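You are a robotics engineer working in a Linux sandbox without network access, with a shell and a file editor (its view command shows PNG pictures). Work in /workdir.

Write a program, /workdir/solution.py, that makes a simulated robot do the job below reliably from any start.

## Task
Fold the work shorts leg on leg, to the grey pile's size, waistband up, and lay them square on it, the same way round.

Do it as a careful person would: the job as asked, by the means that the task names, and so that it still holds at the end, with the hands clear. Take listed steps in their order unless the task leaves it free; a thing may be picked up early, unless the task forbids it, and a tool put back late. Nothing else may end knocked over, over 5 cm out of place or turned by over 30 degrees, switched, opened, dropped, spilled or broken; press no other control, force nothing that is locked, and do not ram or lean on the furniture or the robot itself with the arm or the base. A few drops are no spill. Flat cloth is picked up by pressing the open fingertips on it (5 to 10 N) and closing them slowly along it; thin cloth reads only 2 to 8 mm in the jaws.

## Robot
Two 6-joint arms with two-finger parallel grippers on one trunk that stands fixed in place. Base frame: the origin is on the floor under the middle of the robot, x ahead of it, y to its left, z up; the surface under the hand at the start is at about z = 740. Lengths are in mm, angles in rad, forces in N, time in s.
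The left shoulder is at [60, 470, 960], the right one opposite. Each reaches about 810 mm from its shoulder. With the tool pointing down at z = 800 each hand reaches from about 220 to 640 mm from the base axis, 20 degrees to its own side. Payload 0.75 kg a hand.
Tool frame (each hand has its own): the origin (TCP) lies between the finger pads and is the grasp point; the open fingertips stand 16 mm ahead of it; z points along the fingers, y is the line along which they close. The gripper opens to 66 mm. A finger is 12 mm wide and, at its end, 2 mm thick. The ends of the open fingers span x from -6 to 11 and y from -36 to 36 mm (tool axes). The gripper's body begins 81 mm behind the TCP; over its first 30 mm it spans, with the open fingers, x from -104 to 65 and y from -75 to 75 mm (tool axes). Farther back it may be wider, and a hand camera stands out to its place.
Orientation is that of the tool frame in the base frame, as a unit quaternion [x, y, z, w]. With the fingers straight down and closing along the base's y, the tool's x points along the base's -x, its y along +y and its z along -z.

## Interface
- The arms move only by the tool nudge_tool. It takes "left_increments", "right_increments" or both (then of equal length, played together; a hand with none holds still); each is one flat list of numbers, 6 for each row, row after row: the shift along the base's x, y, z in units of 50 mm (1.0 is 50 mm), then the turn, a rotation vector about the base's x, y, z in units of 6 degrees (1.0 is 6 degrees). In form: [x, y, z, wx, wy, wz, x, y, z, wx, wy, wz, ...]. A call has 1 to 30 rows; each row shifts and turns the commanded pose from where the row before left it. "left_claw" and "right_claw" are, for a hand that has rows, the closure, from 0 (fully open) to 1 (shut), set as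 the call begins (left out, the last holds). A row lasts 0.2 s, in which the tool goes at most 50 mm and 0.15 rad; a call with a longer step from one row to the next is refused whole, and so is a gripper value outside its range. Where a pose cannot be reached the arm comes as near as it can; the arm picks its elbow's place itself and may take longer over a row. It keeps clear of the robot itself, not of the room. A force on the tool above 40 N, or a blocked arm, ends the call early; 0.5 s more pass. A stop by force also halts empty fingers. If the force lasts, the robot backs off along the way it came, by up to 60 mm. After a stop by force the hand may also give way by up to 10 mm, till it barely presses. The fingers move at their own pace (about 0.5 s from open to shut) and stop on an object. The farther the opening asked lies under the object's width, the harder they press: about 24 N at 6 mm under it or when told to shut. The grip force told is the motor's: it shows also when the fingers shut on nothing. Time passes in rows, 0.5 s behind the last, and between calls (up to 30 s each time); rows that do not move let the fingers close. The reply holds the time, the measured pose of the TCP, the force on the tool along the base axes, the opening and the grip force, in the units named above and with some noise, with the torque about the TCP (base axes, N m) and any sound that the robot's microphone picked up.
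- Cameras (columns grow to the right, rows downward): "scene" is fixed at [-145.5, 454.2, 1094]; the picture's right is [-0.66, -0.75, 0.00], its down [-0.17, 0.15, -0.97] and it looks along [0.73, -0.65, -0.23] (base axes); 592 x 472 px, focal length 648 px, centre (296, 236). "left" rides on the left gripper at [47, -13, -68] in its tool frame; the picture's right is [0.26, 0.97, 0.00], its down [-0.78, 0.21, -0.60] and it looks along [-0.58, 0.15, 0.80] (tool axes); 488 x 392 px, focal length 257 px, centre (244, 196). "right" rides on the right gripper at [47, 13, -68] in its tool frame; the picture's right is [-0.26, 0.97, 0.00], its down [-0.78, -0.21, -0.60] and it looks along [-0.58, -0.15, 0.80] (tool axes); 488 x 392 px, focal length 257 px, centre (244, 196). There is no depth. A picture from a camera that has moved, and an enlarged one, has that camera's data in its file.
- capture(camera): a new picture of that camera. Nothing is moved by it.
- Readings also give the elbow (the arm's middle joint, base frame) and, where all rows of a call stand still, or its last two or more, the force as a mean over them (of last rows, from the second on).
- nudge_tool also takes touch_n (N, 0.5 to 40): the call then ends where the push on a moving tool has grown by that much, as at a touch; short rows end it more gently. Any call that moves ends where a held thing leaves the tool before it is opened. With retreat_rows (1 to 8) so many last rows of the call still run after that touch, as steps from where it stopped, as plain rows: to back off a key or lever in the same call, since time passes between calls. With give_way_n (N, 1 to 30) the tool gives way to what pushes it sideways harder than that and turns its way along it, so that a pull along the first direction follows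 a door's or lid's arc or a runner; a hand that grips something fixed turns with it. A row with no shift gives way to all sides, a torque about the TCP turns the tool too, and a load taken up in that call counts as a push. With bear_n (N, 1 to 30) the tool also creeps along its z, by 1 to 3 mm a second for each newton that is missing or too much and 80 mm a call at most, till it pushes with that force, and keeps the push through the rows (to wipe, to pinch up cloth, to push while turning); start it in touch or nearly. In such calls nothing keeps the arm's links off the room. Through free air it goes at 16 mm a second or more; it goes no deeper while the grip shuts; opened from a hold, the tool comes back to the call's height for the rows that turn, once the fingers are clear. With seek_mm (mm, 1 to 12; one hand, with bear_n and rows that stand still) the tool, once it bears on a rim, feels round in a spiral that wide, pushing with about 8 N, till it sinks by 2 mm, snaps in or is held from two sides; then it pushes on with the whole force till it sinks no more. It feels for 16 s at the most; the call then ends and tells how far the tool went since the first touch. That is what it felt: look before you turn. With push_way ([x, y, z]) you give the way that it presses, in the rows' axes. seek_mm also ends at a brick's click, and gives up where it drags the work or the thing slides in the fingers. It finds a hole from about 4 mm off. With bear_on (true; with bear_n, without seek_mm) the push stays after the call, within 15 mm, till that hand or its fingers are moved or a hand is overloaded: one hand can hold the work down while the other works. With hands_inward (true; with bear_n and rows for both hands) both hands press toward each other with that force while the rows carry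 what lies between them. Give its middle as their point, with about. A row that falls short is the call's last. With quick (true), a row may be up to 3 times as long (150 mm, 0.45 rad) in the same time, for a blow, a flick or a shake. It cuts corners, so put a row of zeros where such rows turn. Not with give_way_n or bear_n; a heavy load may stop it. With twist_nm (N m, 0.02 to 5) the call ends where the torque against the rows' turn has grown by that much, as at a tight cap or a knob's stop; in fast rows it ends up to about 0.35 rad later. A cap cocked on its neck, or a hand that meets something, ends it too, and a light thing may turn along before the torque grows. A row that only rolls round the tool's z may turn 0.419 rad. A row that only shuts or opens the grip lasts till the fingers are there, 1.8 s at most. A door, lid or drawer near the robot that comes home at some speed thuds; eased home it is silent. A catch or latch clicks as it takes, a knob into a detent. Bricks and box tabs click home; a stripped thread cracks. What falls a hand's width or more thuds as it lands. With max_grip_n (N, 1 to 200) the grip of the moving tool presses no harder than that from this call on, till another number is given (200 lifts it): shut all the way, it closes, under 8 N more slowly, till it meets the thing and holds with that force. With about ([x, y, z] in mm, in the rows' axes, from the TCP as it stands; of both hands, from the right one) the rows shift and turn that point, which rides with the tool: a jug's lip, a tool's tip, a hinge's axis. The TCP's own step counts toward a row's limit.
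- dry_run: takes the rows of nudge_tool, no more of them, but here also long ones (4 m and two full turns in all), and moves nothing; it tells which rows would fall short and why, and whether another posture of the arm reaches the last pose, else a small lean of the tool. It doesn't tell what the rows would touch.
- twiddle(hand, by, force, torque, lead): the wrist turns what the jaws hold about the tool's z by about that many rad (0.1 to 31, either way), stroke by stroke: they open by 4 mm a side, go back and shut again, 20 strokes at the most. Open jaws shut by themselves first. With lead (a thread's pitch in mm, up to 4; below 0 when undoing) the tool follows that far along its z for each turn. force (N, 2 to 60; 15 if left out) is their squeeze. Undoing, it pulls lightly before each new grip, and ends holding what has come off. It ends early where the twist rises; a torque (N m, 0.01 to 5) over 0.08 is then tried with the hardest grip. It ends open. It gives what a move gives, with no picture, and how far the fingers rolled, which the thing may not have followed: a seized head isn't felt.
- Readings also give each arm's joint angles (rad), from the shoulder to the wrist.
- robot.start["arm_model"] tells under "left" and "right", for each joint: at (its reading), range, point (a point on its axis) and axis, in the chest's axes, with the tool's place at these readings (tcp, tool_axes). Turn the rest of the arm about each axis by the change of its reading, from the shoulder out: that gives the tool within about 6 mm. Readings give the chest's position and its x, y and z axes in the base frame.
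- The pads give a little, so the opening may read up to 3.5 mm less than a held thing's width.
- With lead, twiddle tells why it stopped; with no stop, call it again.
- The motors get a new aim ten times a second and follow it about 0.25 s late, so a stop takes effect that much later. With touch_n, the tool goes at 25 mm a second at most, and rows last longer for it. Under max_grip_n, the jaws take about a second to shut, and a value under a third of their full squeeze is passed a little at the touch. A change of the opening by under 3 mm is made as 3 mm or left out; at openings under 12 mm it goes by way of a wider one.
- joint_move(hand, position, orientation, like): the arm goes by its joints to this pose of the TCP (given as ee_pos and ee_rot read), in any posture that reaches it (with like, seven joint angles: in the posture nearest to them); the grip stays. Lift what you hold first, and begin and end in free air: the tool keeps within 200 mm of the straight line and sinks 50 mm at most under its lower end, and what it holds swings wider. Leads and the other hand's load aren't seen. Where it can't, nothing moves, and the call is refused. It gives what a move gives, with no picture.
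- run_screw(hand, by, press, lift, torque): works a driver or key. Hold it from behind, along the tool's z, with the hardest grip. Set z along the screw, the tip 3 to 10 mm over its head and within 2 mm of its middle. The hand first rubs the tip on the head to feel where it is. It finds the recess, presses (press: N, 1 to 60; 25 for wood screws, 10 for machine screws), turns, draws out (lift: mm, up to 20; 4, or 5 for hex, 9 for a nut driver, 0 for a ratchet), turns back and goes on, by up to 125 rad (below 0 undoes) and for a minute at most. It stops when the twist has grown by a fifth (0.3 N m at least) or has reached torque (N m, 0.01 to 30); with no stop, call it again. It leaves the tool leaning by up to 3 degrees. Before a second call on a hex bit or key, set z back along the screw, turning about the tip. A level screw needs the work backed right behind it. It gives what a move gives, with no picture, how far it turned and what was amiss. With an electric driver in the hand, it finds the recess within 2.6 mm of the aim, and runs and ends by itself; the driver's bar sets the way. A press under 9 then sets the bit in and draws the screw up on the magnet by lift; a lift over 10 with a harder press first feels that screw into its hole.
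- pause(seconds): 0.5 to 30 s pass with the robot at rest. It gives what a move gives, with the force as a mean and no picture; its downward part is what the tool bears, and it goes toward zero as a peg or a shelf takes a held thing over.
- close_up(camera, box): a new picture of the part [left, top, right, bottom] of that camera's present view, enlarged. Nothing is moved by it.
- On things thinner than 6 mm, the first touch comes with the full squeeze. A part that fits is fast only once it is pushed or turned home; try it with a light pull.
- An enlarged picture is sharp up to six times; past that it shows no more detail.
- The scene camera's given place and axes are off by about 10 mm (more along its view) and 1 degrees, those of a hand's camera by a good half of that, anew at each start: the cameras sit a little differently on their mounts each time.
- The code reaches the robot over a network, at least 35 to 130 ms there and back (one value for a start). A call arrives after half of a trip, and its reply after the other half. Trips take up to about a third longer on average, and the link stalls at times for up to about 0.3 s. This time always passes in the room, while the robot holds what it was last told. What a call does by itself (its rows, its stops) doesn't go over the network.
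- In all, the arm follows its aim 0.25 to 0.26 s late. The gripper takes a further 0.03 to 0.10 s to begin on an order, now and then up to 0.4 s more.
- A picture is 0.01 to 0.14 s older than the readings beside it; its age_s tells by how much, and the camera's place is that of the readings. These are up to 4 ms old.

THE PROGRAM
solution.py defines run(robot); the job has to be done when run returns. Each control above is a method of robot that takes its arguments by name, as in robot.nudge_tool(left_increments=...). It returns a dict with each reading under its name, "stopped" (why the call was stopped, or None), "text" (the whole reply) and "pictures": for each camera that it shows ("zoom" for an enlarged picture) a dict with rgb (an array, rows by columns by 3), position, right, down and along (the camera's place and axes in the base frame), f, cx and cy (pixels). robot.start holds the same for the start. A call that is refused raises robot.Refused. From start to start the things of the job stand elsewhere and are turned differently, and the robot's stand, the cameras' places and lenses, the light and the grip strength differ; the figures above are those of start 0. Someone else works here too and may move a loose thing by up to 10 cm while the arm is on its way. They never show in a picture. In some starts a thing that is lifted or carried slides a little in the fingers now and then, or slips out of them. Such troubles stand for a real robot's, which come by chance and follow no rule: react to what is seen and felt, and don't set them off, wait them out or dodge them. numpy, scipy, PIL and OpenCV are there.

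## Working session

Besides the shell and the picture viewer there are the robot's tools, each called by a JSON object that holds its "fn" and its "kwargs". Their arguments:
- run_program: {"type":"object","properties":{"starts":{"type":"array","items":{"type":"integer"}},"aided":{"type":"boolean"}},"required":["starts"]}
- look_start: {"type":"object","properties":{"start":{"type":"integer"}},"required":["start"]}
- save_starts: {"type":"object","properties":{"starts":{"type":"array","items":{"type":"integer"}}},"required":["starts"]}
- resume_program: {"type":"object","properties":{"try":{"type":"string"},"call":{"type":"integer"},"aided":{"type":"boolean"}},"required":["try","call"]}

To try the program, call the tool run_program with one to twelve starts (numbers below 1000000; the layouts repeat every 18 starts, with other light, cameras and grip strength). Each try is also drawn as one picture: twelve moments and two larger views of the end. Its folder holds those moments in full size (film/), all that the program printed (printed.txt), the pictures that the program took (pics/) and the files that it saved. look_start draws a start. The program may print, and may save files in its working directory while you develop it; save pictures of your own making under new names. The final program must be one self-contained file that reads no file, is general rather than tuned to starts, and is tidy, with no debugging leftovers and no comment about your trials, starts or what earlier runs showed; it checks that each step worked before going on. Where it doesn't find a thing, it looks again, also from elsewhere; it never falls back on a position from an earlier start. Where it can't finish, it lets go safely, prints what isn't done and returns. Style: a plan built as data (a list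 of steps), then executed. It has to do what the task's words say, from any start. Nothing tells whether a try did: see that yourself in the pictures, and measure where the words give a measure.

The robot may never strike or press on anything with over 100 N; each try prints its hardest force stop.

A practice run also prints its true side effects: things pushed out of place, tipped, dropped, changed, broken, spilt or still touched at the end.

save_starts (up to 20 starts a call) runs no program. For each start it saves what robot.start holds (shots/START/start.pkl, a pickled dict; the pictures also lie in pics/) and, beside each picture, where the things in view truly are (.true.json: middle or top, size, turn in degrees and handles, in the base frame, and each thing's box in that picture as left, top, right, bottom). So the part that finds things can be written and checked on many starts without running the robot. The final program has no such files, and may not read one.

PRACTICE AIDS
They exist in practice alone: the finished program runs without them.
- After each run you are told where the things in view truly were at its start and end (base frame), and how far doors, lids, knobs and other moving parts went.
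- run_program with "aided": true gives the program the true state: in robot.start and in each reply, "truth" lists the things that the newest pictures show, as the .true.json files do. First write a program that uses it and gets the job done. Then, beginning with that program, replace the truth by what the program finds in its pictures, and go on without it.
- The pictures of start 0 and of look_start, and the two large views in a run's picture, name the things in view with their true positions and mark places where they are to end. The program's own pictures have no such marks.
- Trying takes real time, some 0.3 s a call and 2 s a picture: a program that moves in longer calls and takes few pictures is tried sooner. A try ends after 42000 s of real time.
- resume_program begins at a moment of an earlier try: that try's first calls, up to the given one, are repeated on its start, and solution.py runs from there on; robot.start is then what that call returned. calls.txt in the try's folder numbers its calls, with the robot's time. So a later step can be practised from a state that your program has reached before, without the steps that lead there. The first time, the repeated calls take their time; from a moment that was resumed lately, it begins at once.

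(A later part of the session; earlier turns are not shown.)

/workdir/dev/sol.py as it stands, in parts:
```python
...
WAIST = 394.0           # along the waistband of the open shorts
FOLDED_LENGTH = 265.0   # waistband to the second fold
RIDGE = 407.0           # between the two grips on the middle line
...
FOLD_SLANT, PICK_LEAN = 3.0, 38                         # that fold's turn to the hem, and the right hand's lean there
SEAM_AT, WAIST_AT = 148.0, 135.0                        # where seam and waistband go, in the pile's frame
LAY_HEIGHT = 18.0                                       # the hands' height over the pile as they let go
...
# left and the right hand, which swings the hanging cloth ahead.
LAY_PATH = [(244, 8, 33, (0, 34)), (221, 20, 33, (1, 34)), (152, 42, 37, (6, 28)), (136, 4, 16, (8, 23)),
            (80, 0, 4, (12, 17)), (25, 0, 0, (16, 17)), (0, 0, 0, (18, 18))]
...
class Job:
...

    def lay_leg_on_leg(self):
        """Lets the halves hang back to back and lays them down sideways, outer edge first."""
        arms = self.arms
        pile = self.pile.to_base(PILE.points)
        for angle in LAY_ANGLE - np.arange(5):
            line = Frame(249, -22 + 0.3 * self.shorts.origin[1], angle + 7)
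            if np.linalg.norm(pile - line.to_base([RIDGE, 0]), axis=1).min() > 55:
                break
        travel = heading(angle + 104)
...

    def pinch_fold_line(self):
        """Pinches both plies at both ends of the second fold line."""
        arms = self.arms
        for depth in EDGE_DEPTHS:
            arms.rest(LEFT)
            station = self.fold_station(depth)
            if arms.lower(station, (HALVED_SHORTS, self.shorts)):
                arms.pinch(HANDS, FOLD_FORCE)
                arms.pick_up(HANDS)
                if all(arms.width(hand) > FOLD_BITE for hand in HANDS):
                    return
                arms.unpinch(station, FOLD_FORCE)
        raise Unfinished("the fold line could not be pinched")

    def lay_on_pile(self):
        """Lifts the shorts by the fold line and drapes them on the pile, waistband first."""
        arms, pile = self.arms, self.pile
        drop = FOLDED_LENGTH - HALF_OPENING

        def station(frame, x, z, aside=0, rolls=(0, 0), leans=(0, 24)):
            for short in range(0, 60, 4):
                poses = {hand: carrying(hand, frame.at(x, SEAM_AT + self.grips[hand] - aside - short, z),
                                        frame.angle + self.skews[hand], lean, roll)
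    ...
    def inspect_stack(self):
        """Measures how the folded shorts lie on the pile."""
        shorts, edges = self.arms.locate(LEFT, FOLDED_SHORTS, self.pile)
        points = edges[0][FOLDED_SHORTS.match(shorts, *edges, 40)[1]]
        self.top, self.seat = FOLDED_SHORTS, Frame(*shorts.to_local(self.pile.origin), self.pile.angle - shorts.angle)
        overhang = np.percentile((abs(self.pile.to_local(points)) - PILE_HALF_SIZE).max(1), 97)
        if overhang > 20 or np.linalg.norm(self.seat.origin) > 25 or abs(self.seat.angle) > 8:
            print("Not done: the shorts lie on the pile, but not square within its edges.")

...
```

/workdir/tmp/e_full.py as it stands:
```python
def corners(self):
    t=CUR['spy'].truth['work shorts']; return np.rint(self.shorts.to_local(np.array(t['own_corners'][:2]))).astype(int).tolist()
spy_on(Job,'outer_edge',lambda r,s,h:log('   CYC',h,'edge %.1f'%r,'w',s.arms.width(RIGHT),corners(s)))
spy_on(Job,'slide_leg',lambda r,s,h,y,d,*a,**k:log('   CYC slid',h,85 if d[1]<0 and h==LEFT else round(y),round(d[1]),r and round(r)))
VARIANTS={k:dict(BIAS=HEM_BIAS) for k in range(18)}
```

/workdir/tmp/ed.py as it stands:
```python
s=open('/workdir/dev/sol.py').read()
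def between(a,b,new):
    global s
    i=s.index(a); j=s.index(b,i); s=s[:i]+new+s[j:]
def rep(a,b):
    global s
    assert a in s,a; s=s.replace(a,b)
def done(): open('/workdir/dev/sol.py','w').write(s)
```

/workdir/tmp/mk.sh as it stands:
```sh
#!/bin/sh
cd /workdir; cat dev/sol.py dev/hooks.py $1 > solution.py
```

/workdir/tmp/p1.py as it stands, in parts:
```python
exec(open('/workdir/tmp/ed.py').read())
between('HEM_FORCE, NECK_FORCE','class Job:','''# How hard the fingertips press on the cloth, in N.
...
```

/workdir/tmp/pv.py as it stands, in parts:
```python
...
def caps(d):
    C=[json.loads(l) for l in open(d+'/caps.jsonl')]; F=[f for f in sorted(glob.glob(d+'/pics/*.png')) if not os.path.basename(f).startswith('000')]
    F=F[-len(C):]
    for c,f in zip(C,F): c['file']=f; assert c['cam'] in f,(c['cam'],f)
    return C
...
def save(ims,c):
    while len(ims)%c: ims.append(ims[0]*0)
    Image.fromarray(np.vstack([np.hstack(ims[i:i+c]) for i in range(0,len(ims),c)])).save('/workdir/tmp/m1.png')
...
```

{"fn": "run_program", "kwargs": {"starts": [292,310,246,247,248,249,250,251,252,254,257,258], "aided": true}}

```text
start 292: the program ran to its end; ended at 339 s after 205 calls; force stops 0; side effects: none; picture: runs/072_start292/film.png
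truly, at the start (base frame, mm): work shorts middle [473.0, 50.0, 743.0], its own corners (two of the hem, then the upper outer ends) [[235.0, -267.0, 746.0], [235.0, 367.0, 746.0], [715.0, 248.0, 747.0], [714.0, -145.0, 750.0]], the middle of its top edge [715.0, 50.0, 743.0], 100% lying open; scrap tray middle [330.0, -370.0, 756.0], turned -90.0 degrees
truly, at the end (base frame, mm): work shorts middle [493.0, 560.0, 783.0], its own corners (two of the hem, then the upper outer ends) [[602.0, 412.0, 779.0], [620.0, 444.0, 785.0], [649.0, 527.0, 772.0], [649.0, 520.0, 788.0]], the middle of its top edge [615.0, 712.0, 790.0], 31% lying open; worn gear middle [355.0, -510.0, 782.0], turned -90.0 degrees; ratchet cover middle [355.0, -523.0, 780.0], turned -90.0 degrees; scrap tray middle [330.0, -370.0, 756.0], turned -90.0 degrees; worn pawl middle [355.0, -542.0, 778.0], turned -90.0 degrees; folded shorts middle [502.0, 537.0, 764.0], turned -78.0 degrees; folded shorts middle [495.0, 534.0, 748.0], turned -79.0 degrees; new gear middle [550.0, -480.0, 765.0], turned -70.0 degrees; new pawl middle [519.0, -569.0, 761.0], turned -55.0 degrees

start 310: the program ran to its end; ended at 317 s after 200 calls; force stops 0; side effects: none; picture: runs/072_start310/film.png
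truly, at the start (base frame, mm): work shorts middle [473.0, 50.0, 743.0], its own corners (two of the hem, then the upper outer ends) [[235.0, -267.0, 746.0], [235.0, 367.0, 746.0], [715.0, 248.0, 747.0], [714.0, -145.0, 750.0]], the middle of its top edge [715.0, 50.0, 743.0], 100% lying open; folded shorts middle [501.0, 531.0, 764.0], turned -90.0 degrees; folded shorts middle [495.0, 536.0, 748.0], turned -92.0 degrees; scrap tray middle [330.0, -370.0, 756.0], turned -90.0 degrees
truly, at the end (base frame, mm): work shorts middle [494.0, 561.0, 783.0], its own corners (two of the hem, then the upper outer ends) [[611.0, 415.0, 775.0], [637.0, 465.0, 777.0], [652.0, 550.0, 771.0], [654.0, 536.0, 784.0]], the middle of its top edge [599.0, 721.0, 796.0], 31% lying open; worn gear middle [355.0, -510.0, 782.0], turned -90.0 degrees; ratchet cover middle [355.0, -523.0, 780.0], turned -90.0 degrees; scrap tray middle [330.0, -370.0, 756.0], turned -90.0 degrees; worn pawl middle [355.0, -542.0, 778.0], turned -90.0 degrees; folded shorts middle [503.0, 536.0, 764.0], turned -74.0 degrees; folded shorts middle [499.0, 534.0, 748.0], turned -74.0 degrees; new gear middle [550.0, -480.0, 765.0], turned -70.0 degrees; new pawl middle [519.0, -569.0, 761.0], turned -55.0 degrees

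start 246: the program ran to its end; ended at 318 s after 206 calls; force stops 0; side effects: none; picture: runs/072_start246/film.png
truly, at the start (base frame, mm): work shorts middle [423.0, -50.0, 743.0], its own corners (two of the hem, then the upper outer ends) [[185.0, -367.0, 746.0], [185.0, 267.0, 746.0], [665.0, 148.0, 747.0], [664.0, -245.0, 750.0]], the middle of its top edge [665.0, -50.0, 743.0], 100% lying open; scrap tray middle [280.0, -470.0, 756.0], turned -90.0 degrees; folded shorts middle [374.0, 437.0, 764.0], turned -93.0 degrees; folded shorts middle [368.0, 443.0, 748.0], turned -96.0 degrees
truly, at the end (base frame, mm): work shorts middle [352.0, 459.0, 784.0], its own corners (two of the hem, then the upper outer ends) [[421.0, 290.0, 782.0], [481.0, 323.0, 775.0], [499.0, 411.0, 773.0], [506.0, 433.0, 789.0]], the middle of its top edge [473.0, 608.0, 774.0], 31% lying open; folded shorts middle [370.0, 438.0, 764.0], turned -81.0 degrees; folded shorts middle [365.0, 436.0, 748.0], turned -82.0 degrees; scrap tray middle [280.0, -470.0, 756.0], turned -90.0 degrees; worn gear middle [305.0, -610.0, 782.0], turned -90.0 degrees; ratchet cover middle [305.0, -623.0, 780.0], turned -90.0 degrees; worn pawl middle [305.0, -642.0, 778.0], turned -90.0 degrees; new pawl middle [469.0, -669.0, 761.0], turned -55.0 degrees

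start 247: the program ran to its end; ended at 329 s after 207 calls; force stops 2, the hardest at 40 N; side effects: none; picture: runs/072_start247/film.png
truly, at the start (base frame, mm): work shorts middle [423.0, 0.0, 743.0], its own corners (two of the hem, then the upper outer ends) [[185.0, -317.0, 746.0], [185.0, 317.0, 746.0], [665.0, 198.0, 747.0], [664.0, -195.0, 750.0]], the middle of its top edge [665.0, 0.0, 743.0], 100% lying open; folded shorts middle [336.0, 491.0, 764.0], turned -88.0 degrees; folded shorts middle [329.0, 496.0, 748.0], turned -91.0 degrees
truly, at the end (base frame, mm): work shorts middle [349.0, 519.0, 782.0], its own corners (two of the hem, then the upper outer ends) [[469.0, 365.0, 773.0], [489.0, 416.0, 769.0], [494.0, 508.0, 771.0], [499.0, 477.0, 780.0]], the middle of its top edge [452.0, 665.0, 785.0], 31% lying open; folded shorts middle [355.0, 484.0, 764.0], turned -78.0 degrees; folded shorts middle [350.0, 482.0, 748.0], turned -78.0 degrees; scrap tray middle [280.0, -420.0, 756.0], turned -90.0 degrees; worn gear middle [305.0, -560.0, 782.0], turned -90.0 degrees; ratchet cover middle [305.0, -573.0, 780.0], turned -90.0 degrees; worn pawl middle [305.0, -592.0, 778.0], turned -90.0 degrees; new gear middle [500.0, -530.0, 765.0], turned -70.0 degrees; new pawl middle [469.0, -619.0, 761.0], turned -55.0 degrees

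start 248: the program ran to its end; ended at 317 s after 200 calls; force stops 0; side effects: none; picture: runs/072_start248/film.png
truly, at the start (base frame, mm): work shorts middle [473.0, -50.0, 743.0], its own corners (two of the hem, then the upper outer ends) [[235.0, -367.0, 746.0], [235.0, 267.0, 746.0], [715.0, 148.0, 747.0], [714.0, -245.0, 750.0]], the middle of its top edge [715.0, -50.0, 743.0], 100% lying open; scrap tray middle [330.0, -470.0, 756.0], turned -90.0 degrees
truly, at the end (base frame, mm): work shorts middle [395.0, 458.0, 783.0], its own corners (two of the hem, then the upper outer ends) [[503.0, 307.0, 776.0], [519.0, 330.0, 786.0], [553.0, 453.0, 773.0], [559.0, 433.0, 784.0]], the middle of its top edge [502.0, 622.0, 782.0], 31% lying open; folded shorts middle [414.0, 440.0, 764.0], turned -71.0 degrees; scrap tray middle [330.0, -470.0, 756.0], turned -90.0 degrees; folded shorts middle [409.0, 434.0, 748.0], turned -72.0 degrees; worn gear middle [355.0, -610.0, 782.0], turned -90.0 degrees; ratchet cover middle [355.0, -623.0, 780.0], turned -90.0 degrees; worn pawl middle [355.0, -642.0, 778.0], turned -90.0 degrees; new gear middle [550.0, -580.0, 765.0], turned -70.0 degrees; new pawl middle [519.0, -669.0, 761.0], turned -55.0 degrees

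start 249: the program ran to its end; ended at 322 s after 201 calls; force stops 0; side effects: none; picture: runs/072_start249/film.png
truly, at the start (base frame, mm): work shorts middle [423.0, 0.0, 743.0], its own corners (two of the hem, then the upper outer ends) [[185.0, -317.0, 746.0], [185.0, 317.0, 746.0], [665.0, 198.0, 747.0], [664.0, -195.0, 750.0]], the middle of its top edge [665.0, 0.0, 743.0], 100% lying open; scrap tray middle [280.0, -420.0, 756.0], turned -90.0 degrees; folded shorts middle [427.0, 501.0, 764.0], turned -84.0 degrees; folded shorts middle [421.0, 506.0, 748.0], turned -87.0 degrees
truly, at the end (base frame, mm): work shorts middle [423.0, 530.0, 783.0], its own corners (two of the hem, then the upper outer ends) [[531.0, 374.0, 773.0], [556.0, 427.0, 778.0], [572.0, 523.0, 769.0], [586.0, 516.0, 784.0]], the middle of its top edge [525.0, 701.0, 787.0], 32% lying open; folded shorts middle [432.0, 511.0, 764.0], turned -73.0 degrees; scrap tray middle [280.0, -420.0, 756.0], turned -90.0 degrees; folded shorts middle [426.0, 509.0, 748.0], turned -72.0 degrees; worn gear middle [305.0, -560.0, 782.0], turned -90.0 degrees; ratchet cover middle [305.0, -573.0, 780.0], turned -90.0 degrees; worn pawl middle [305.0, -592.0, 778.0], turned -90.0 degrees; new gear middle [500.0, -530.0, 765.0], turned -70.0 degrees

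start 250: the program ran to its end; ended at 332 s after 204 calls; force stops 0; side effects: none; picture: runs/072_start250/film.png
truly, at the start (base frame, mm): work shorts middle [473.0, -50.0, 743.0], its own corners (two of the hem, then the upper outer ends) [[235.0, -367.0, 746.0], [235.0, 267.0, 746.0], [715.0, 148.0, 747.0], [714.0, -245.0, 750.0]], the middle of its top edge [715.0, -50.0, 743.0], 100% lying open; scrap tray middle [330.0, -470.0, 756.0], turned -90.0 degrees
truly, at the end (base frame, mm): work shorts middle [421.0, 481.0, 785.0], its own corners (two of the hem, then the upper outer ends) [[512.0, 328.0, 774.0], [543.0, 360.0, 791.0], [573.0, 459.0, 773.0], [583.0, 441.0, 784.0]], the middle of its top edge [542.0, 633.0, 783.0], 31% lying open; folded shorts middle [442.0, 463.0, 764.0], turned -74.0 degrees; scrap tray middle [330.0, -470.0, 756.0], turned -90.0 degrees; folded shorts middle [436.0, 458.0, 748.0], turned -75.0 degrees; worn gear middle [355.0, -610.0, 782.0], turned -90.0 degrees; ratchet cover middle [355.0, -623.0, 780.0], turned -90.0 degrees; worn pawl middle [355.0, -642.0, 778.0], turned -90.0 degrees; new gear middle [550.0, -580.0, 765.0], turned -70.0 degrees

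start 251: the program ran to its end; ended at 311 s after 196 calls; force stops 0; side effects: none; picture: runs/072_start251/film.png
truly, at the start (base frame, mm): work shorts middle [473.0, 50.0, 743.0], its own corners (two of the hem, then the upper outer ends) [[235.0, -267.0, 746.0], [235.0, 367.0, 746.0], [715.0, 248.0, 747.0], [714.0, -145.0, 750.0]], the middle of its top edge [715.0, 50.0, 743.0], 100% lying open; scrap tray middle [330.0, -370.0, 756.0], turned -90.0 degrees
truly, at the end (base frame, mm): work shorts middle [420.0, 554.0, 783.0], its own corners (two of the hem, then the upper outer ends) [[495.0, 389.0, 768.0], [561.0, 426.0, 760.0], [574.0, 542.0, 766.0], [554.0, 563.0, 821.0]], the middle of its top edge [514.0, 729.0, 778.0], 32% lying open; worn gear middle [355.0, -510.0, 782.0], turned -90.0 degrees; ratchet cover middle [355.0, -523.0, 780.0], turned -90.0 degrees; scrap tray middle [330.0, -370.0, 756.0], turned -90.0 degrees; worn pawl middle [355.0, -542.0, 778.0], turned -90.0 degrees; folded shorts middle [425.0, 541.0, 764.0], turned -73.0 degrees; folded shorts middle [419.0, 538.0, 748.0], turned -74.0 degrees; new gear middle [550.0, -480.0, 765.0], turned -70.0 degrees; new pawl middle [519.0, -569.0, 761.0], turned -55.0 degrees

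start 252: the program ran to its end; ended at 342 s after 210 calls; force stops 0; side effects: none; picture: runs/072_start252/film.png
truly, at the start (base frame, mm): work shorts middle [423.0, 0.0, 743.0], its own corners (two of the hem, then the upper outer ends) [[185.0, -317.0, 746.0], [185.0, 317.0, 746.0], [665.0, 198.0, 747.0], [664.0, -195.0, 750.0]], the middle of its top edge [665.0, 0.0, 743.0], 100% lying open; scrap tray middle [280.0, -420.0, 756.0], turned -90.0 degrees
truly, at the end (base frame, mm): work shorts middle [396.0, 512.0, 786.0], its own corners (two of the hem, then the upper outer ends) [[482.0, 362.0, 773.0], [514.0, 392.0, 784.0], [543.0, 483.0, 773.0], [556.0, 469.0, 788.0]], the middle of its top edge [521.0, 659.0, 788.0], 30% lying open; folded shorts middle [410.0, 498.0, 764.0], turned -77.0 degrees; scrap tray middle [280.0, -420.0, 756.0], turned -90.0 degrees; folded shorts middle [405.0, 495.0, 748.0], turned -78.0 degrees; worn gear middle [305.0, -560.0, 782.0], turned -90.0 degrees; ratchet cover middle [305.0, -573.0, 780.0], turned -90.0 degrees; worn pawl middle [305.0, -592.0, 778.0], turned -90.0 degrees; new gear middle [500.0, -530.0, 765.0], turned -70.0 degrees

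start 254: the program ran to its end; ended at 324 s after 202 calls; force stops 0; side effects: none; picture: runs/072_start254/film.png
truly, at the start (base frame, mm): work shorts middle [423.0, 0.0, 743.0], its own corners (two of the hem, then the upper outer ends) [[185.0, -317.0, 746.0], [185.0, 317.0, 746.0], [665.0, 198.0, 747.0], [664.0, -195.0, 750.0]], the middle of its top edge [665.0, 0.0, 743.0], 100% lying open; scrap tray middle [280.0, -420.0, 756.0], turned -90.0 degrees; folded shorts middle [434.0, 474.0, 764.0], turned -89.0 degrees
truly, at the end (base frame, mm): work shorts middle [439.0, 483.0, 784.0], its own corners (two of the hem, then the upper outer ends) [[536.0, 325.0, 778.0], [577.0, 372.0, 776.0], [590.0, 454.0, 770.0], [597.0, 454.0, 790.0]], the middle of its top edge [552.0, 638.0, 772.0], 31% lying open; scrap tray middle [280.0, -420.0, 756.0], turned -90.0 degrees; folded shorts middle [446.0, 465.0, 764.0], turned -77.0 degrees; folded shorts middle [439.0, 463.0, 748.0], turned -77.0 degrees; worn gear middle [305.0, -560.0, 782.0], turned -90.0 degrees; ratchet cover middle [305.0, -573.0, 780.0], turned -90.0 degrees; worn pawl middle [305.0, -592.0, 778.0], turned -90.0 degrees; new gear middle [500.0, -530.0, 765.0], turned -70.0 degrees; new pawl middle [469.0, -619.0, 761.0], turned -55.0 degrees

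start 257: the program ran to its end; ended at 345 s after 209 calls; force stops 0; side effects: none; picture: runs/072_start257/film.png
truly, at the start (base frame, mm): work shorts middle [473.0, 50.0, 743.0], its own corners (two of the hem, then the upper outer ends) [[235.0, -267.0, 746.0], [235.0, 367.0, 746.0], [715.0, 248.0, 747.0], [714.0, -145.0, 750.0]], the middle of its top edge [715.0, 50.0, 743.0], 100% lying open; folded shorts middle [403.0, 530.0, 764.0], turned -87.0 degrees; folded shorts middle [396.0, 535.0, 748.0], turned -89.0 degrees; scrap tray middle [330.0, -370.0, 756.0], turned -90.0 degrees
truly, at the end (base frame, mm): work shorts middle [382.0, 566.0, 783.0], its own corners (two of the hem, then the upper outer ends) [[502.0, 407.0, 780.0], [510.0, 437.0, 790.0], [533.0, 576.0, 766.0], [534.0, 548.0, 780.0]], the middle of its top edge [478.0, 734.0, 791.0], 31% lying open; worn gear middle [355.0, -510.0, 782.0], turned -90.0 degrees; ratchet cover middle [355.0, -523.0, 780.0], turned -90.0 degrees; scrap tray middle [330.0, -370.0, 756.0], turned -90.0 degrees; folded shorts middle [396.0, 545.0, 764.0], turned -74.0 degrees; worn pawl middle [355.0, -542.0, 778.0], turned -90.0 degrees; folded shorts middle [393.0, 541.0, 748.0], turned -74.0 degrees; new gear middle [550.0, -480.0, 765.0], turned -70.0 degrees; new pawl middle [519.0, -569.0, 761.0], turned -55.0 degrees

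start 258: the program ran to its end; ended at 337 s after 209 calls; force stops 0; side effects: none; picture: runs/072_start258/film.png
truly, at the start (base frame, mm): work shorts middle [423.0, 100.0, 743.0], its own corners (two of the hem, then the upper outer ends) [[185.0, -217.0, 746.0], [185.0, 417.0, 746.0], [665.0, 298.0, 747.0], [664.0, -95.0, 750.0]], the middle of its top edge [665.0, 100.0, 743.0], 100% lying open; scrap tray middle [280.0, -320.0, 756.0], turned -90.0 degrees; worn gear middle [305.0, -460.0, 782.0], turned -90.0 degrees; ratchet cover middle [305.0, -473.0, 780.0], turned -90.0 degrees; folded shorts middle [335.0, 610.0, 764.0], turned -88.0 degrees; new gear middle [500.0, -430.0, 765.0], turned -70.0 degrees
truly, at the end (base frame, mm): work shorts middle [352.0, 628.0, 785.0], its own corners (two of the hem, then the upper outer ends) [[424.0, 459.0, 777.0], [459.0, 476.0, 781.0], [489.0, 571.0, 773.0], [496.0, 572.0, 793.0]], the middle of its top edge [489.0, 766.0, 783.0], 30% lying open; ratchet cover middle [305.0, -473.0, 780.0], turned -90.0 degrees; worn gear middle [305.0, -460.0, 782.0], turned -90.0 degrees; worn pawl middle [305.0, -492.0, 778.0], turned -90.0 degrees; scrap tray middle [280.0, -320.0, 756.0], turned -90.0 degrees; folded shorts middle [372.0, 618.0, 764.0], turned -86.0 degrees; folded shorts middle [366.0, 611.0, 748.0], turned -85.0 degrees; new gear middle [500.0, -430.0, 765.0], turned -70.0 degrees; new pawl middle [469.0, -519.0, 761.0], turned -55.0 degrees; leaflet middle [714.0, -535.0, 873.0], turned -91.0 degrees
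```

```bash
cd /workdir; cp dev/sol.py dev/sol_072.py; cp dev/sol_057.py solution.py; python3 tmp/fin.py runs/072_* | sed 's/pile moved \[\(\[[^]]*\]\).*rear/\1 rear/' | cut -c1-170; for d in runs/072_*; do echo $(basename $d) $(grep -m1 "INPILE END" $d/log.txt | sed 's/.*own/own/') $(grep INSP $d/log.txt) $(grep -c UNPINCH $d/log.txt); done; grep -n "force" runs/072_start247/log.txt | cut -c1-250
```

```text
072_start246 x -125 134 y -154 158 size 259 312 top 821 [-4.0, 1.0, 12.0] rear 208 [] [] 
072_start247 x -119 141 y -140 161 size 260 302 top 812 [19.0, -7.0, 10.0] rear 186 [] [] 
072_start248 x -146 142 y -155 162 size 288 317 top 805 [16.0, 9.0, 15.0] rear 231 [] [] 
072_start249 x -117 149 y -160 155 size 266 314 top 805 [5.0, 10.0, 11.0] rear 253 [] [] 
072_start250 x -126 143 y -149 165 size 269 314 top 820 [20.0, 13.0, 13.0] rear 265 [] [] 
072_start251 x -131 143 y -166 157 size 274 322 top 821 [3.0, 5.0, 16.0] rear 246 [] [] 
072_start252 x -128 144 y -149 155 size 272 303 top 813 [3.0, 8.0, 15.0] rear 239 [] [] 
072_start254 x -114 145 y -157 155 size 259 311 top 810 [12.0, -9.0, 12.0] rear 275 [] [] 
072_start257 x -132 140 y -162 168 size 272 330 top 808 [-7.0, 15.0, 13.0] rear 219 [] [] 
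072_start258 x -131 127 y -162 148 size 258 310 top 817 [37.0, 8.0, 2.0] rear 222 [] [] 
072_start292 x -128 147 y -143 152 size 275 295 top 808 [1.0, 6.0, 12.0] rear 333 [] [] 
072_start310 x -127 147 y -146 152 size 274 298 top 806 [2.0, 5.0, 16.0] rear 326 [] [] 
072_start246 own [[27, -155], [91, -130], [122, -48], [132, -27]] neck [127, 152] top 821.0 INSP 1136 [-2.0, 2.0, 4.0] [[-143.0, -152.0], [138.0, 156.0]] (-2,-1,1.4) 0
072_start247 own [[86, -140], [116, -95], [139, -5], [139, -36]] neck [131, 157] top 812.0 INSP 909 [4.0, 7.0, 7.0] [[-125.0, -139.0], [141.0, 166.0]] (-14,-9,-0.0) 0
072_start248 own [[36, -162], [62, -139], [134, -34], [134, -55]] neck [142, 142] top 805.0 INSP 986 [0.0, 3.0, 4.0] [[-142.0, -161.0], [139.0, 161.0]] (-3,7,4.9) 0
072_start249 own [[50, -164], [91, -117], [136, -31], [146, -42]] neck [145, 153] top 806.0 INSP 914 [2.0, 6.0, 9.0] [[-128.0, -163.0], [148.0, 150.0]] (-13,7,-0.8) 0
072_start250 own [[28, -149], [68, -127], [123, -40], [128, -60]] neck [142, 136] top 820.0 INSP 1134 [1.0, 4.0, 8.0] [[-144.0, -146.0], [141.0, 165.0]] (1,3,4.7) 0
072_start251 own [[24, -165], [96, -152], [142, -46], [127, -19]] neck [140, 151] top 822.0 INSP 957 [4.0, 5.0, 7.0] [[-135.0, -162.0], [146.0, 151.0]] (-11,8,0.5) 0
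072_start252 own [[37, -149], [77, -125], [125, -42], [135, -60]] neck [142, 134] top 813.0 INSP 853 [-2.0, 2.0, 5.0] [[-129.0, -154.0], [144.0, 153.0]] (-7,6,3.9) 0
072_start254 own [[54, -157], [106, -119], [135, -43], [143, -45]] neck [141, 144] top 810.0 INSP 1118 [-0.0, 4.0, 7.0] [[-130.0, -156.0], [146.0, 152.0]] (-14,7,0.9) 0
072_start257 own [[64, -162], [80, -133], [139, -7], [131, -35]] neck [130, 159] top 808.0 INSP 612 [-1.0, 1.0, 3.0] [[-134.0, -161.0], [136.0, 159.0]] (-2,1,-2.0) 0
072_start258 own [[39, -166], [76, -151], [112, -59], [120, -59]] neck [128, 135] top 817.0 INSP 949 [-7.0, -1.0, 1.0] [[-139.0, -159.0], [127.0, 140.0]] (-2,14,1.5) 0
072_start292 own [[73, -143], [97, -115], [141, -39], [140, -46]] neck [146, 148] top 809.0 INSP 630 [3.0, 7.0, 10.0] [[-127.0, -142.0], [149.0, 154.0]] (-14,1,1.7) 0
072_start310 own [[70, -147], [109, -105], [146, -27], [145, -41]] neck [142, 152] top 807.0 INSP 881 [5.0, 8.0, 12.0] [[-129.0, -144.0], [151.0, 154.0]] (-14,-1,0.0) 0
173:#135 t=208 n bear_n=2 l [343.9 466.2 744.7] F=[-0.  0. -0.] w=65.7 g=0.0 roll=0.0 M=0.11 stopped in row 7 (left hand): the force on the tool passed its limit at 40 N (the readings are from after the stop); the commanded pose is now the measured o
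174:#136 t=211 n bear_n=2 l [370.2 358.1 747.3] F=[ 2. -0. -1.] w=65.7 g=0.0 roll=0.0 M=-0.07 stopped in row 16 (left hand): the force on the tool passed its limit at 40 N (the readings are from after the stop); the commanded pose is now the measured
```

View /workdir/tmp/m1.png

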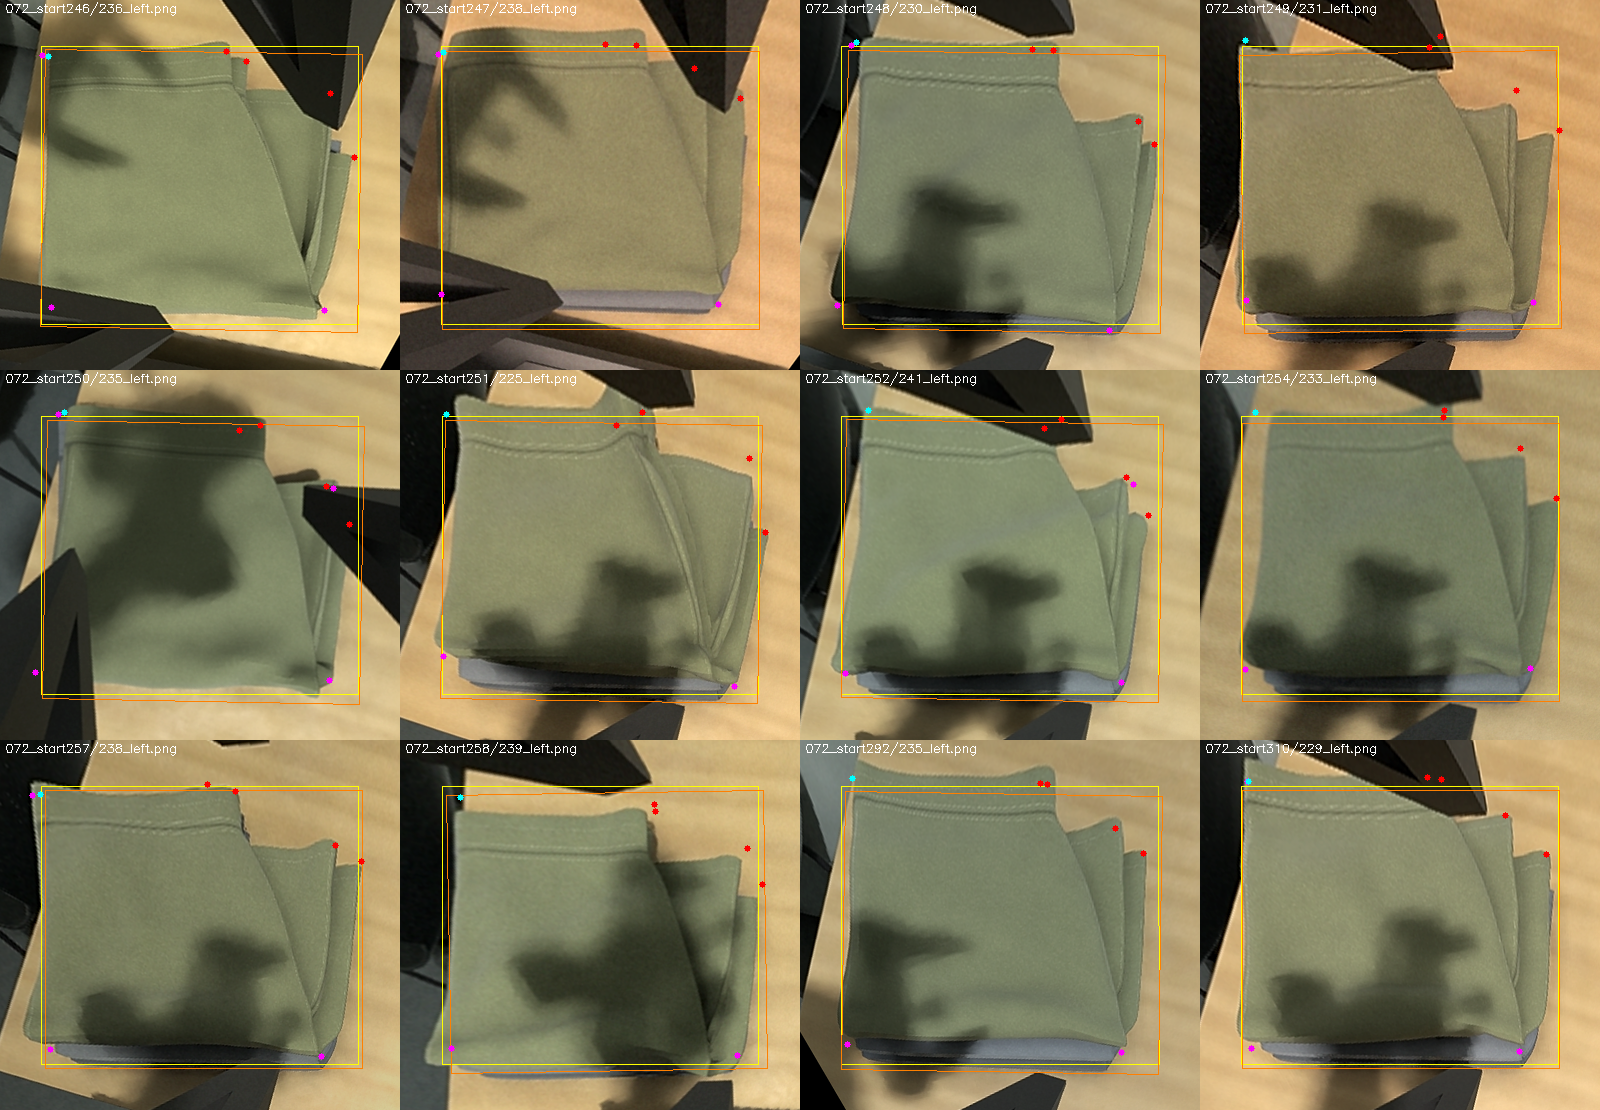

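```bash
cd /workdir; for d in runs/072_*; do echo $(basename $d) $(grep HALVED $d/log.txt | sed 's/HALVED ([^)]*)//' | tr -s ' '); done; grep "PROBE\|INPILE" runs/072_start251/log.txt; python3 - <<'E'
import sys; sys.path.insert(0,'/workdir/tmp')
from pv import *
ims=[]
for d in ('072_start251','072_start246','072_start250'):
    C=caps('runs/'+d)
    S=[c for c in C if c['cam']=='right' and c['step'] in('lay_leg_on_leg','pinch_fold_line')]
    S=[S[0],[c for c in S if c['step']=='pinch_fold_line'][0]]+[c for c in C if c['cam']=='scene' and c['step']=='lay_on_pile']
    for c in S[:4]:
        im=np.array(Image.open(c['file']).convert('RGB')).astype(float); im=np.clip(im*150/np.percentile(im,80),0,255).astype('u1')
        im=cv2.resize(im,(488,392)); cv2.putText(im,c['file'][5:],(5,15),0,.5,(255,255,255)); ims.append(im)
save(ims,4)
E
```

```text
072_start246 [[14, -313], [-4, -294], [471, -192], [483, -177]] neck [469. 3.] top 770.0 [[20, -316], [-2, -276], [463, -200], [476, -184]] neck [464. -4.] top 769.0
072_start247 [[2, -316], [6, -298], [469, -163], [474, -190]] neck [465. 4.] top 761.0 [[5, -316], [9, -298], [467, -166], [471, -194]] neck [462. -0.] top 761.0
072_start248 [[2, -305], [9, -293], [477, -157], [477, -180]] neck [467. 14.] top 767.0 [[8, -308], [14, -294], [473, -167], [469, -190]] neck [468. 5.] top 766.0
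072_start249 [[12, -315], [-1, -291], [462, -181], [482, -187]] neck [472. 4.] top 768.0 [[10, -316], [-3, -290], [454, -186], [474, -194]] neck [461. -0.] top 768.0
072_start250 [[7, -296], [16, -299], [477, -164], [479, -189]] neck [473. 4.] top 776.0 [[11, -300], [18, -299], [471, -164], [473, -191]] neck [464. 4.] top 774.0
072_start251 [[10, -307], [5, -304], [468, -177], [479, -176]] neck [469. 12.] top 774.0 [[17, -310], [9, -305], [464, -183], [473, -184]] neck [464. 6.] top 772.0
072_start252 [[-4, -299], [-5, -292], [460, -167], [470, -189]] neck [460. 3.] top 774.0 [[0, -308], [-2, -289], [456, -177], [466, -199]] neck [461. -6.] top 767.0
072_start254 [[6, -309], [4, -303], [473, -178], [480, -180]] neck [469. 13.] top 765.0 [[11, -313], [7, -304], [469, -188], [474, -190]] neck [465. 4.] top 765.0
072_start257 [[5, -320], [19, -315], [472, -170], [480, -191]] neck [475. 2.] top 763.0 [[9, -321], [22, -316], [469, -176], [473, -199]] neck [471. -5.] top 761.0
072_start258 [[-9, -304], [-10, -306], [462, -192], [468, -194]] neck [463. -1.] top 769.0 [[-9, -315], [-9, -314], [453, -203], [457, -206]] neck [454. -12.] top 769.0
072_start292 [[1, -309], [13, -304], [468, -181], [478, -189]] neck [473. 6.] top 765.0 [[4, -310], [10, -302], [465, -181], [471, -191]] neck [462. 4.] top 763.0
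072_start310 [[5, -307], [3, -301], [465, -178], [478, -184]] neck [470. 9.] top 765.0 [[8, -311], [2, -299], [463, -182], [473, -191]] neck [463. 3.] top 765.0
   PROBE hang     waist [-4, 27, -174] [3, -37, -169] neck [33, 9, 5] hem [-74, -39, -247] [-89, -6, -240] span 400 w 4.9 3.4
   INPILE the shorts corners [[94, -175], [165, -173], [216, 105], [82, 67]] own [[94, -175], [163, -175], [152, -72], [232, -63]] neck [198, 113] top 1055.0
   INPILE END corners [[96, -152], [140, 151], [-101, 155], [-132, -135]] own [[24, -165], [96, -152], [142, -46], [127, -19]] neck [140, 151] top 822.0
   INPILE END corners [[-131, -135], [96, -150], [140, 154], [-102, 157]] own [[23, -166], [96, -150], [143, -43], [130, -17]] neck [140, 154] top 821.0
```

View /workdir/tmp/m1.png

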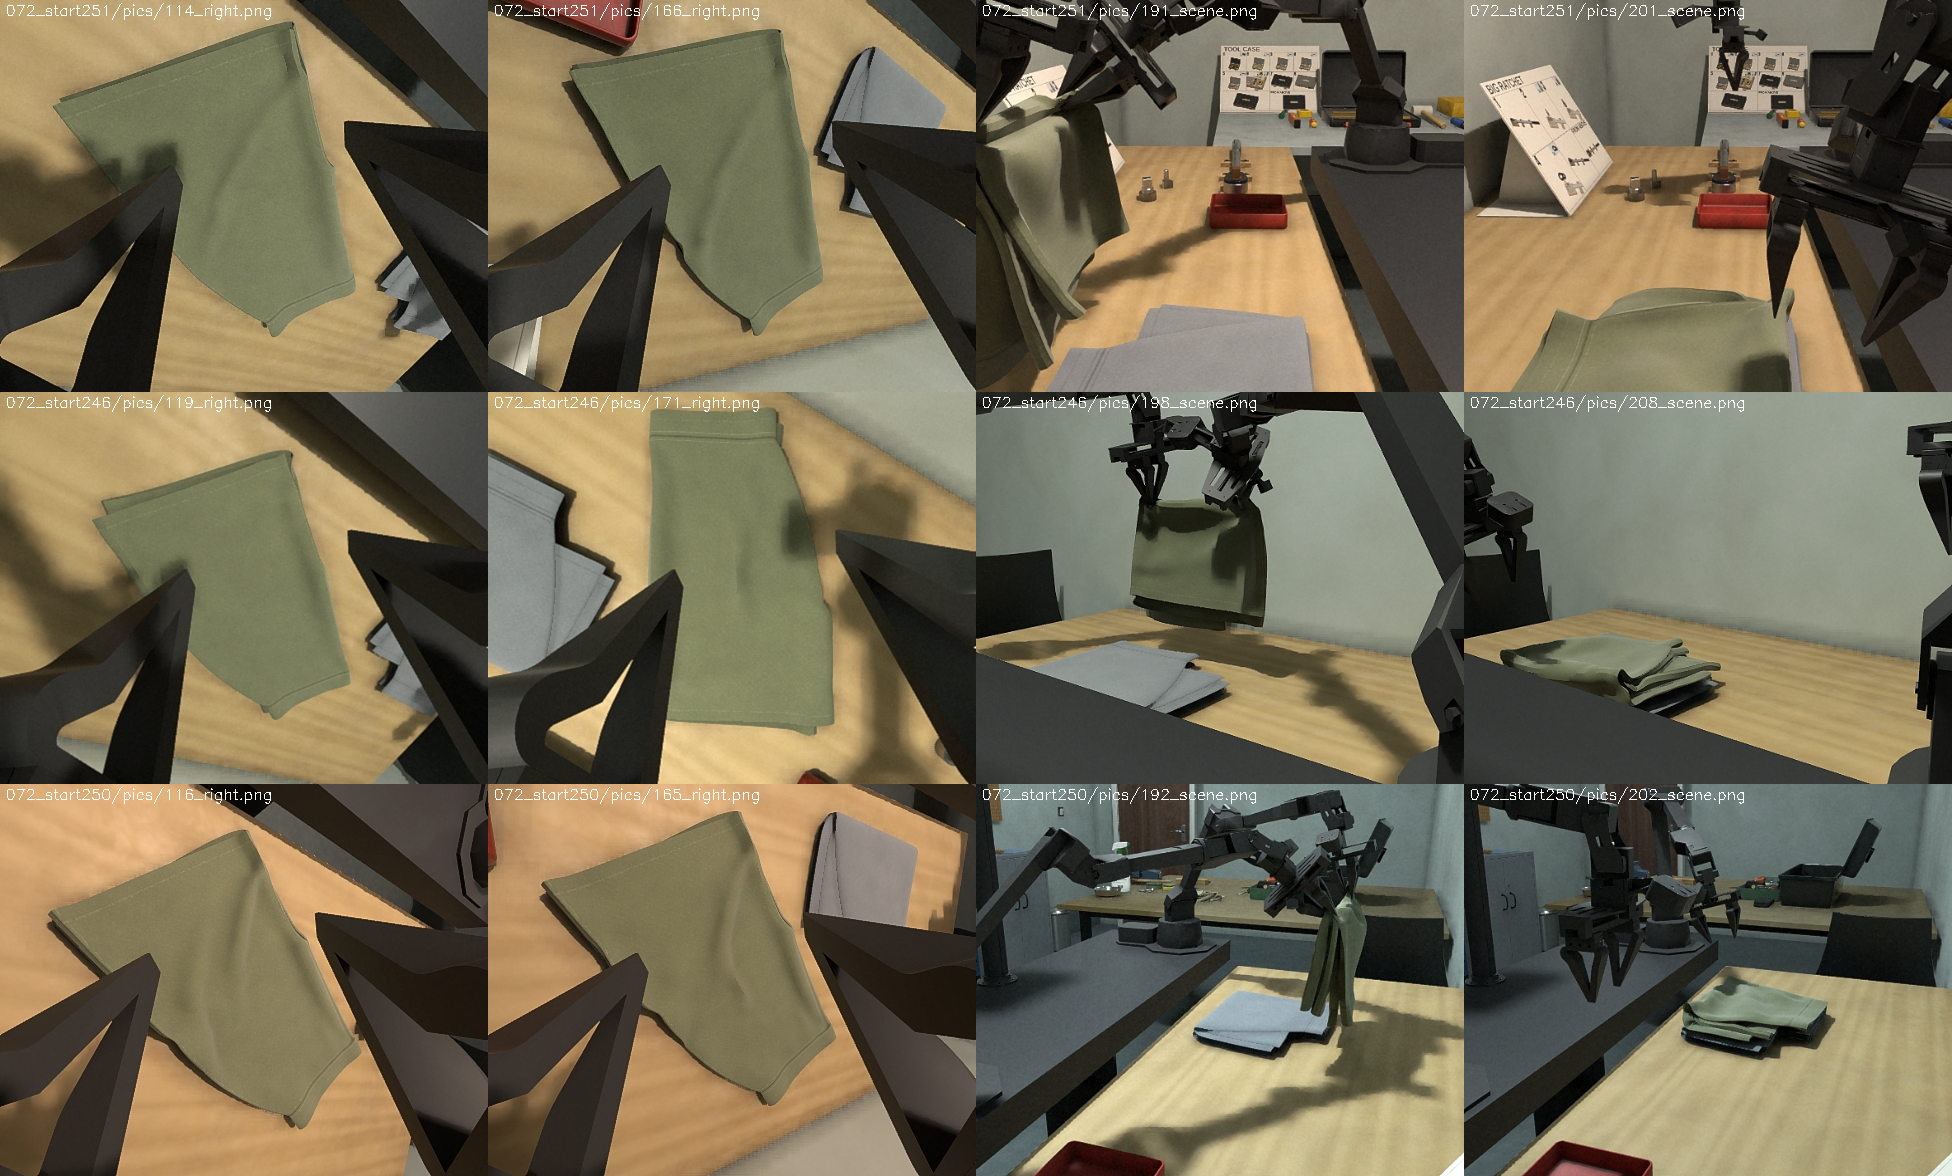

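```bash
cd /workdir; python3 - <<'E'
exec(open('/workdir/tmp/ed.py').read())
rep('(244, 8, 33','(249, 8, 33')
rep('FOLDED_LENGTH = 265.0','FOLDED_LENGTH = 270.0')
rep('148.0, 135.0','148.0, 134.0')
rep('if overhang > 20 or','if overhang > 14 or')
done()
E
tmp/mk.sh tmp/e_full.py; timeout 550 python3 dev/mock2.py 4 7 13 2>&1 | cut -c1-170 | grep -v "right table\|hands near"; awk 'length>120{print NR": "$0}' dev/sol.py; cp dev/sol.py dev/sol_073.py; cp dev/sol.py solution.py; sed -n '/def lay_on_pile/,/def return_pile/p' solution.py
```

```text
start 4
  time 308 calls 178
   BERTH (501,531,0.0) (424,202,-18.0)
start 7
  time 305 calls 178
   BERTH (415,435,6.0) (411,167,-6.0)
start 13
  time 314 calls 181
   BERTH (336,490,2.1) (389,134,8.0)
    def lay_on_pile(self):
        """Lifts the shorts by the fold line and drapes them on the pile, waistband first."""
        arms, pile = self.arms, self.pile
        drop = FOLDED_LENGTH - HALF_OPENING

        def station(frame, x, z, aside=0, rolls=(0, 0), leans=(0, 24)):
            for short in range(0, 60, 4):
                poses = {hand: carrying(hand, frame.at(x, SEAM_AT + self.grips[hand] - aside - short, z),
                                        frame.angle + self.skews[hand], lean, roll)
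                         for hand, lean, roll in zip(HANDS, leans, rolls)}
                if poses[RIGHT] and poses[LEFT]:
                    return poses
            raise Unfinished("the pile is out of reach")

        def laying(height, ahead, aside, rolls):
            return station(pile, WAIST_AT - drop + height + ahead, PILE_TOP + LAY_HEIGHT + height, aside, rolls)

        here = Frame.through((0, SEAM_AT + self.grips[LEFT]), arms.tip(LEFT), self.fold.angle)
        hanging = laying(*LAY_PATH[0])
        arms.move([station(here, 0, z, leans=(18, 30)) for z in (900, PILE_TOP + drop + 45)], step=25)
        arms.tighten(HANDS)
        arms.move([hanging], step=20)
        arms.settle(hanging, 5)
        # A taut fold line holds the hands together and splays what hangs from it, so it is given some slack.
        strain = self.grips[LEFT] - self.grips[RIGHT] - np.linalg.norm(arms.tip(LEFT) - arms.tip(RIGHT))
        self.grips[RIGHT] += np.clip(1.5 * (strain - 2), 0, 10)
        arms.hold(HANDS, 6)
        self.check_hold(HANDS, "the shorts")
        *way, laid = [laying(*waypoint) for waypoint in LAY_PATH[1:]]
        arms.follow(way, step=14)
        arms.move([laid], step=10)
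        arms.settle(laid, 5)
        arms.hold(HANDS, 2, claw=0.7)
        arms.shift({hand: [up * UP - back * pile.ahead for back, up in LET_GO] for hand in HANDS}, step=14)
        arms.hold(HANDS, 1, claw=0)
        arms.rest(RIGHT)

    def inspect_stack(self):
        """Measures how the folded shorts lie on the pile."""
        shorts, edges = self.arms.locate(LEFT, FOLDED_SHORTS, self.pile)
        points = edges[0][FOLDED_SHORTS.match(shorts, *edges, 40)[1]]
        self.top, self.seat = FOLDED_SHORTS, Frame(*shorts.to_local(self.pile.origin), self.pile.angle - shorts.angle)
        overhang = np.percentile((abs(self.pile.to_local(points)) - PILE_HALF_SIZE).max(1), 97)
        if overhang > 14 or np.linalg.norm(self.seat.origin) > 25 or abs(self.seat.angle) > 8:
            print("Not done: the shorts lie on the pile, but not square within its edges.")

    def return_pile(self):
```

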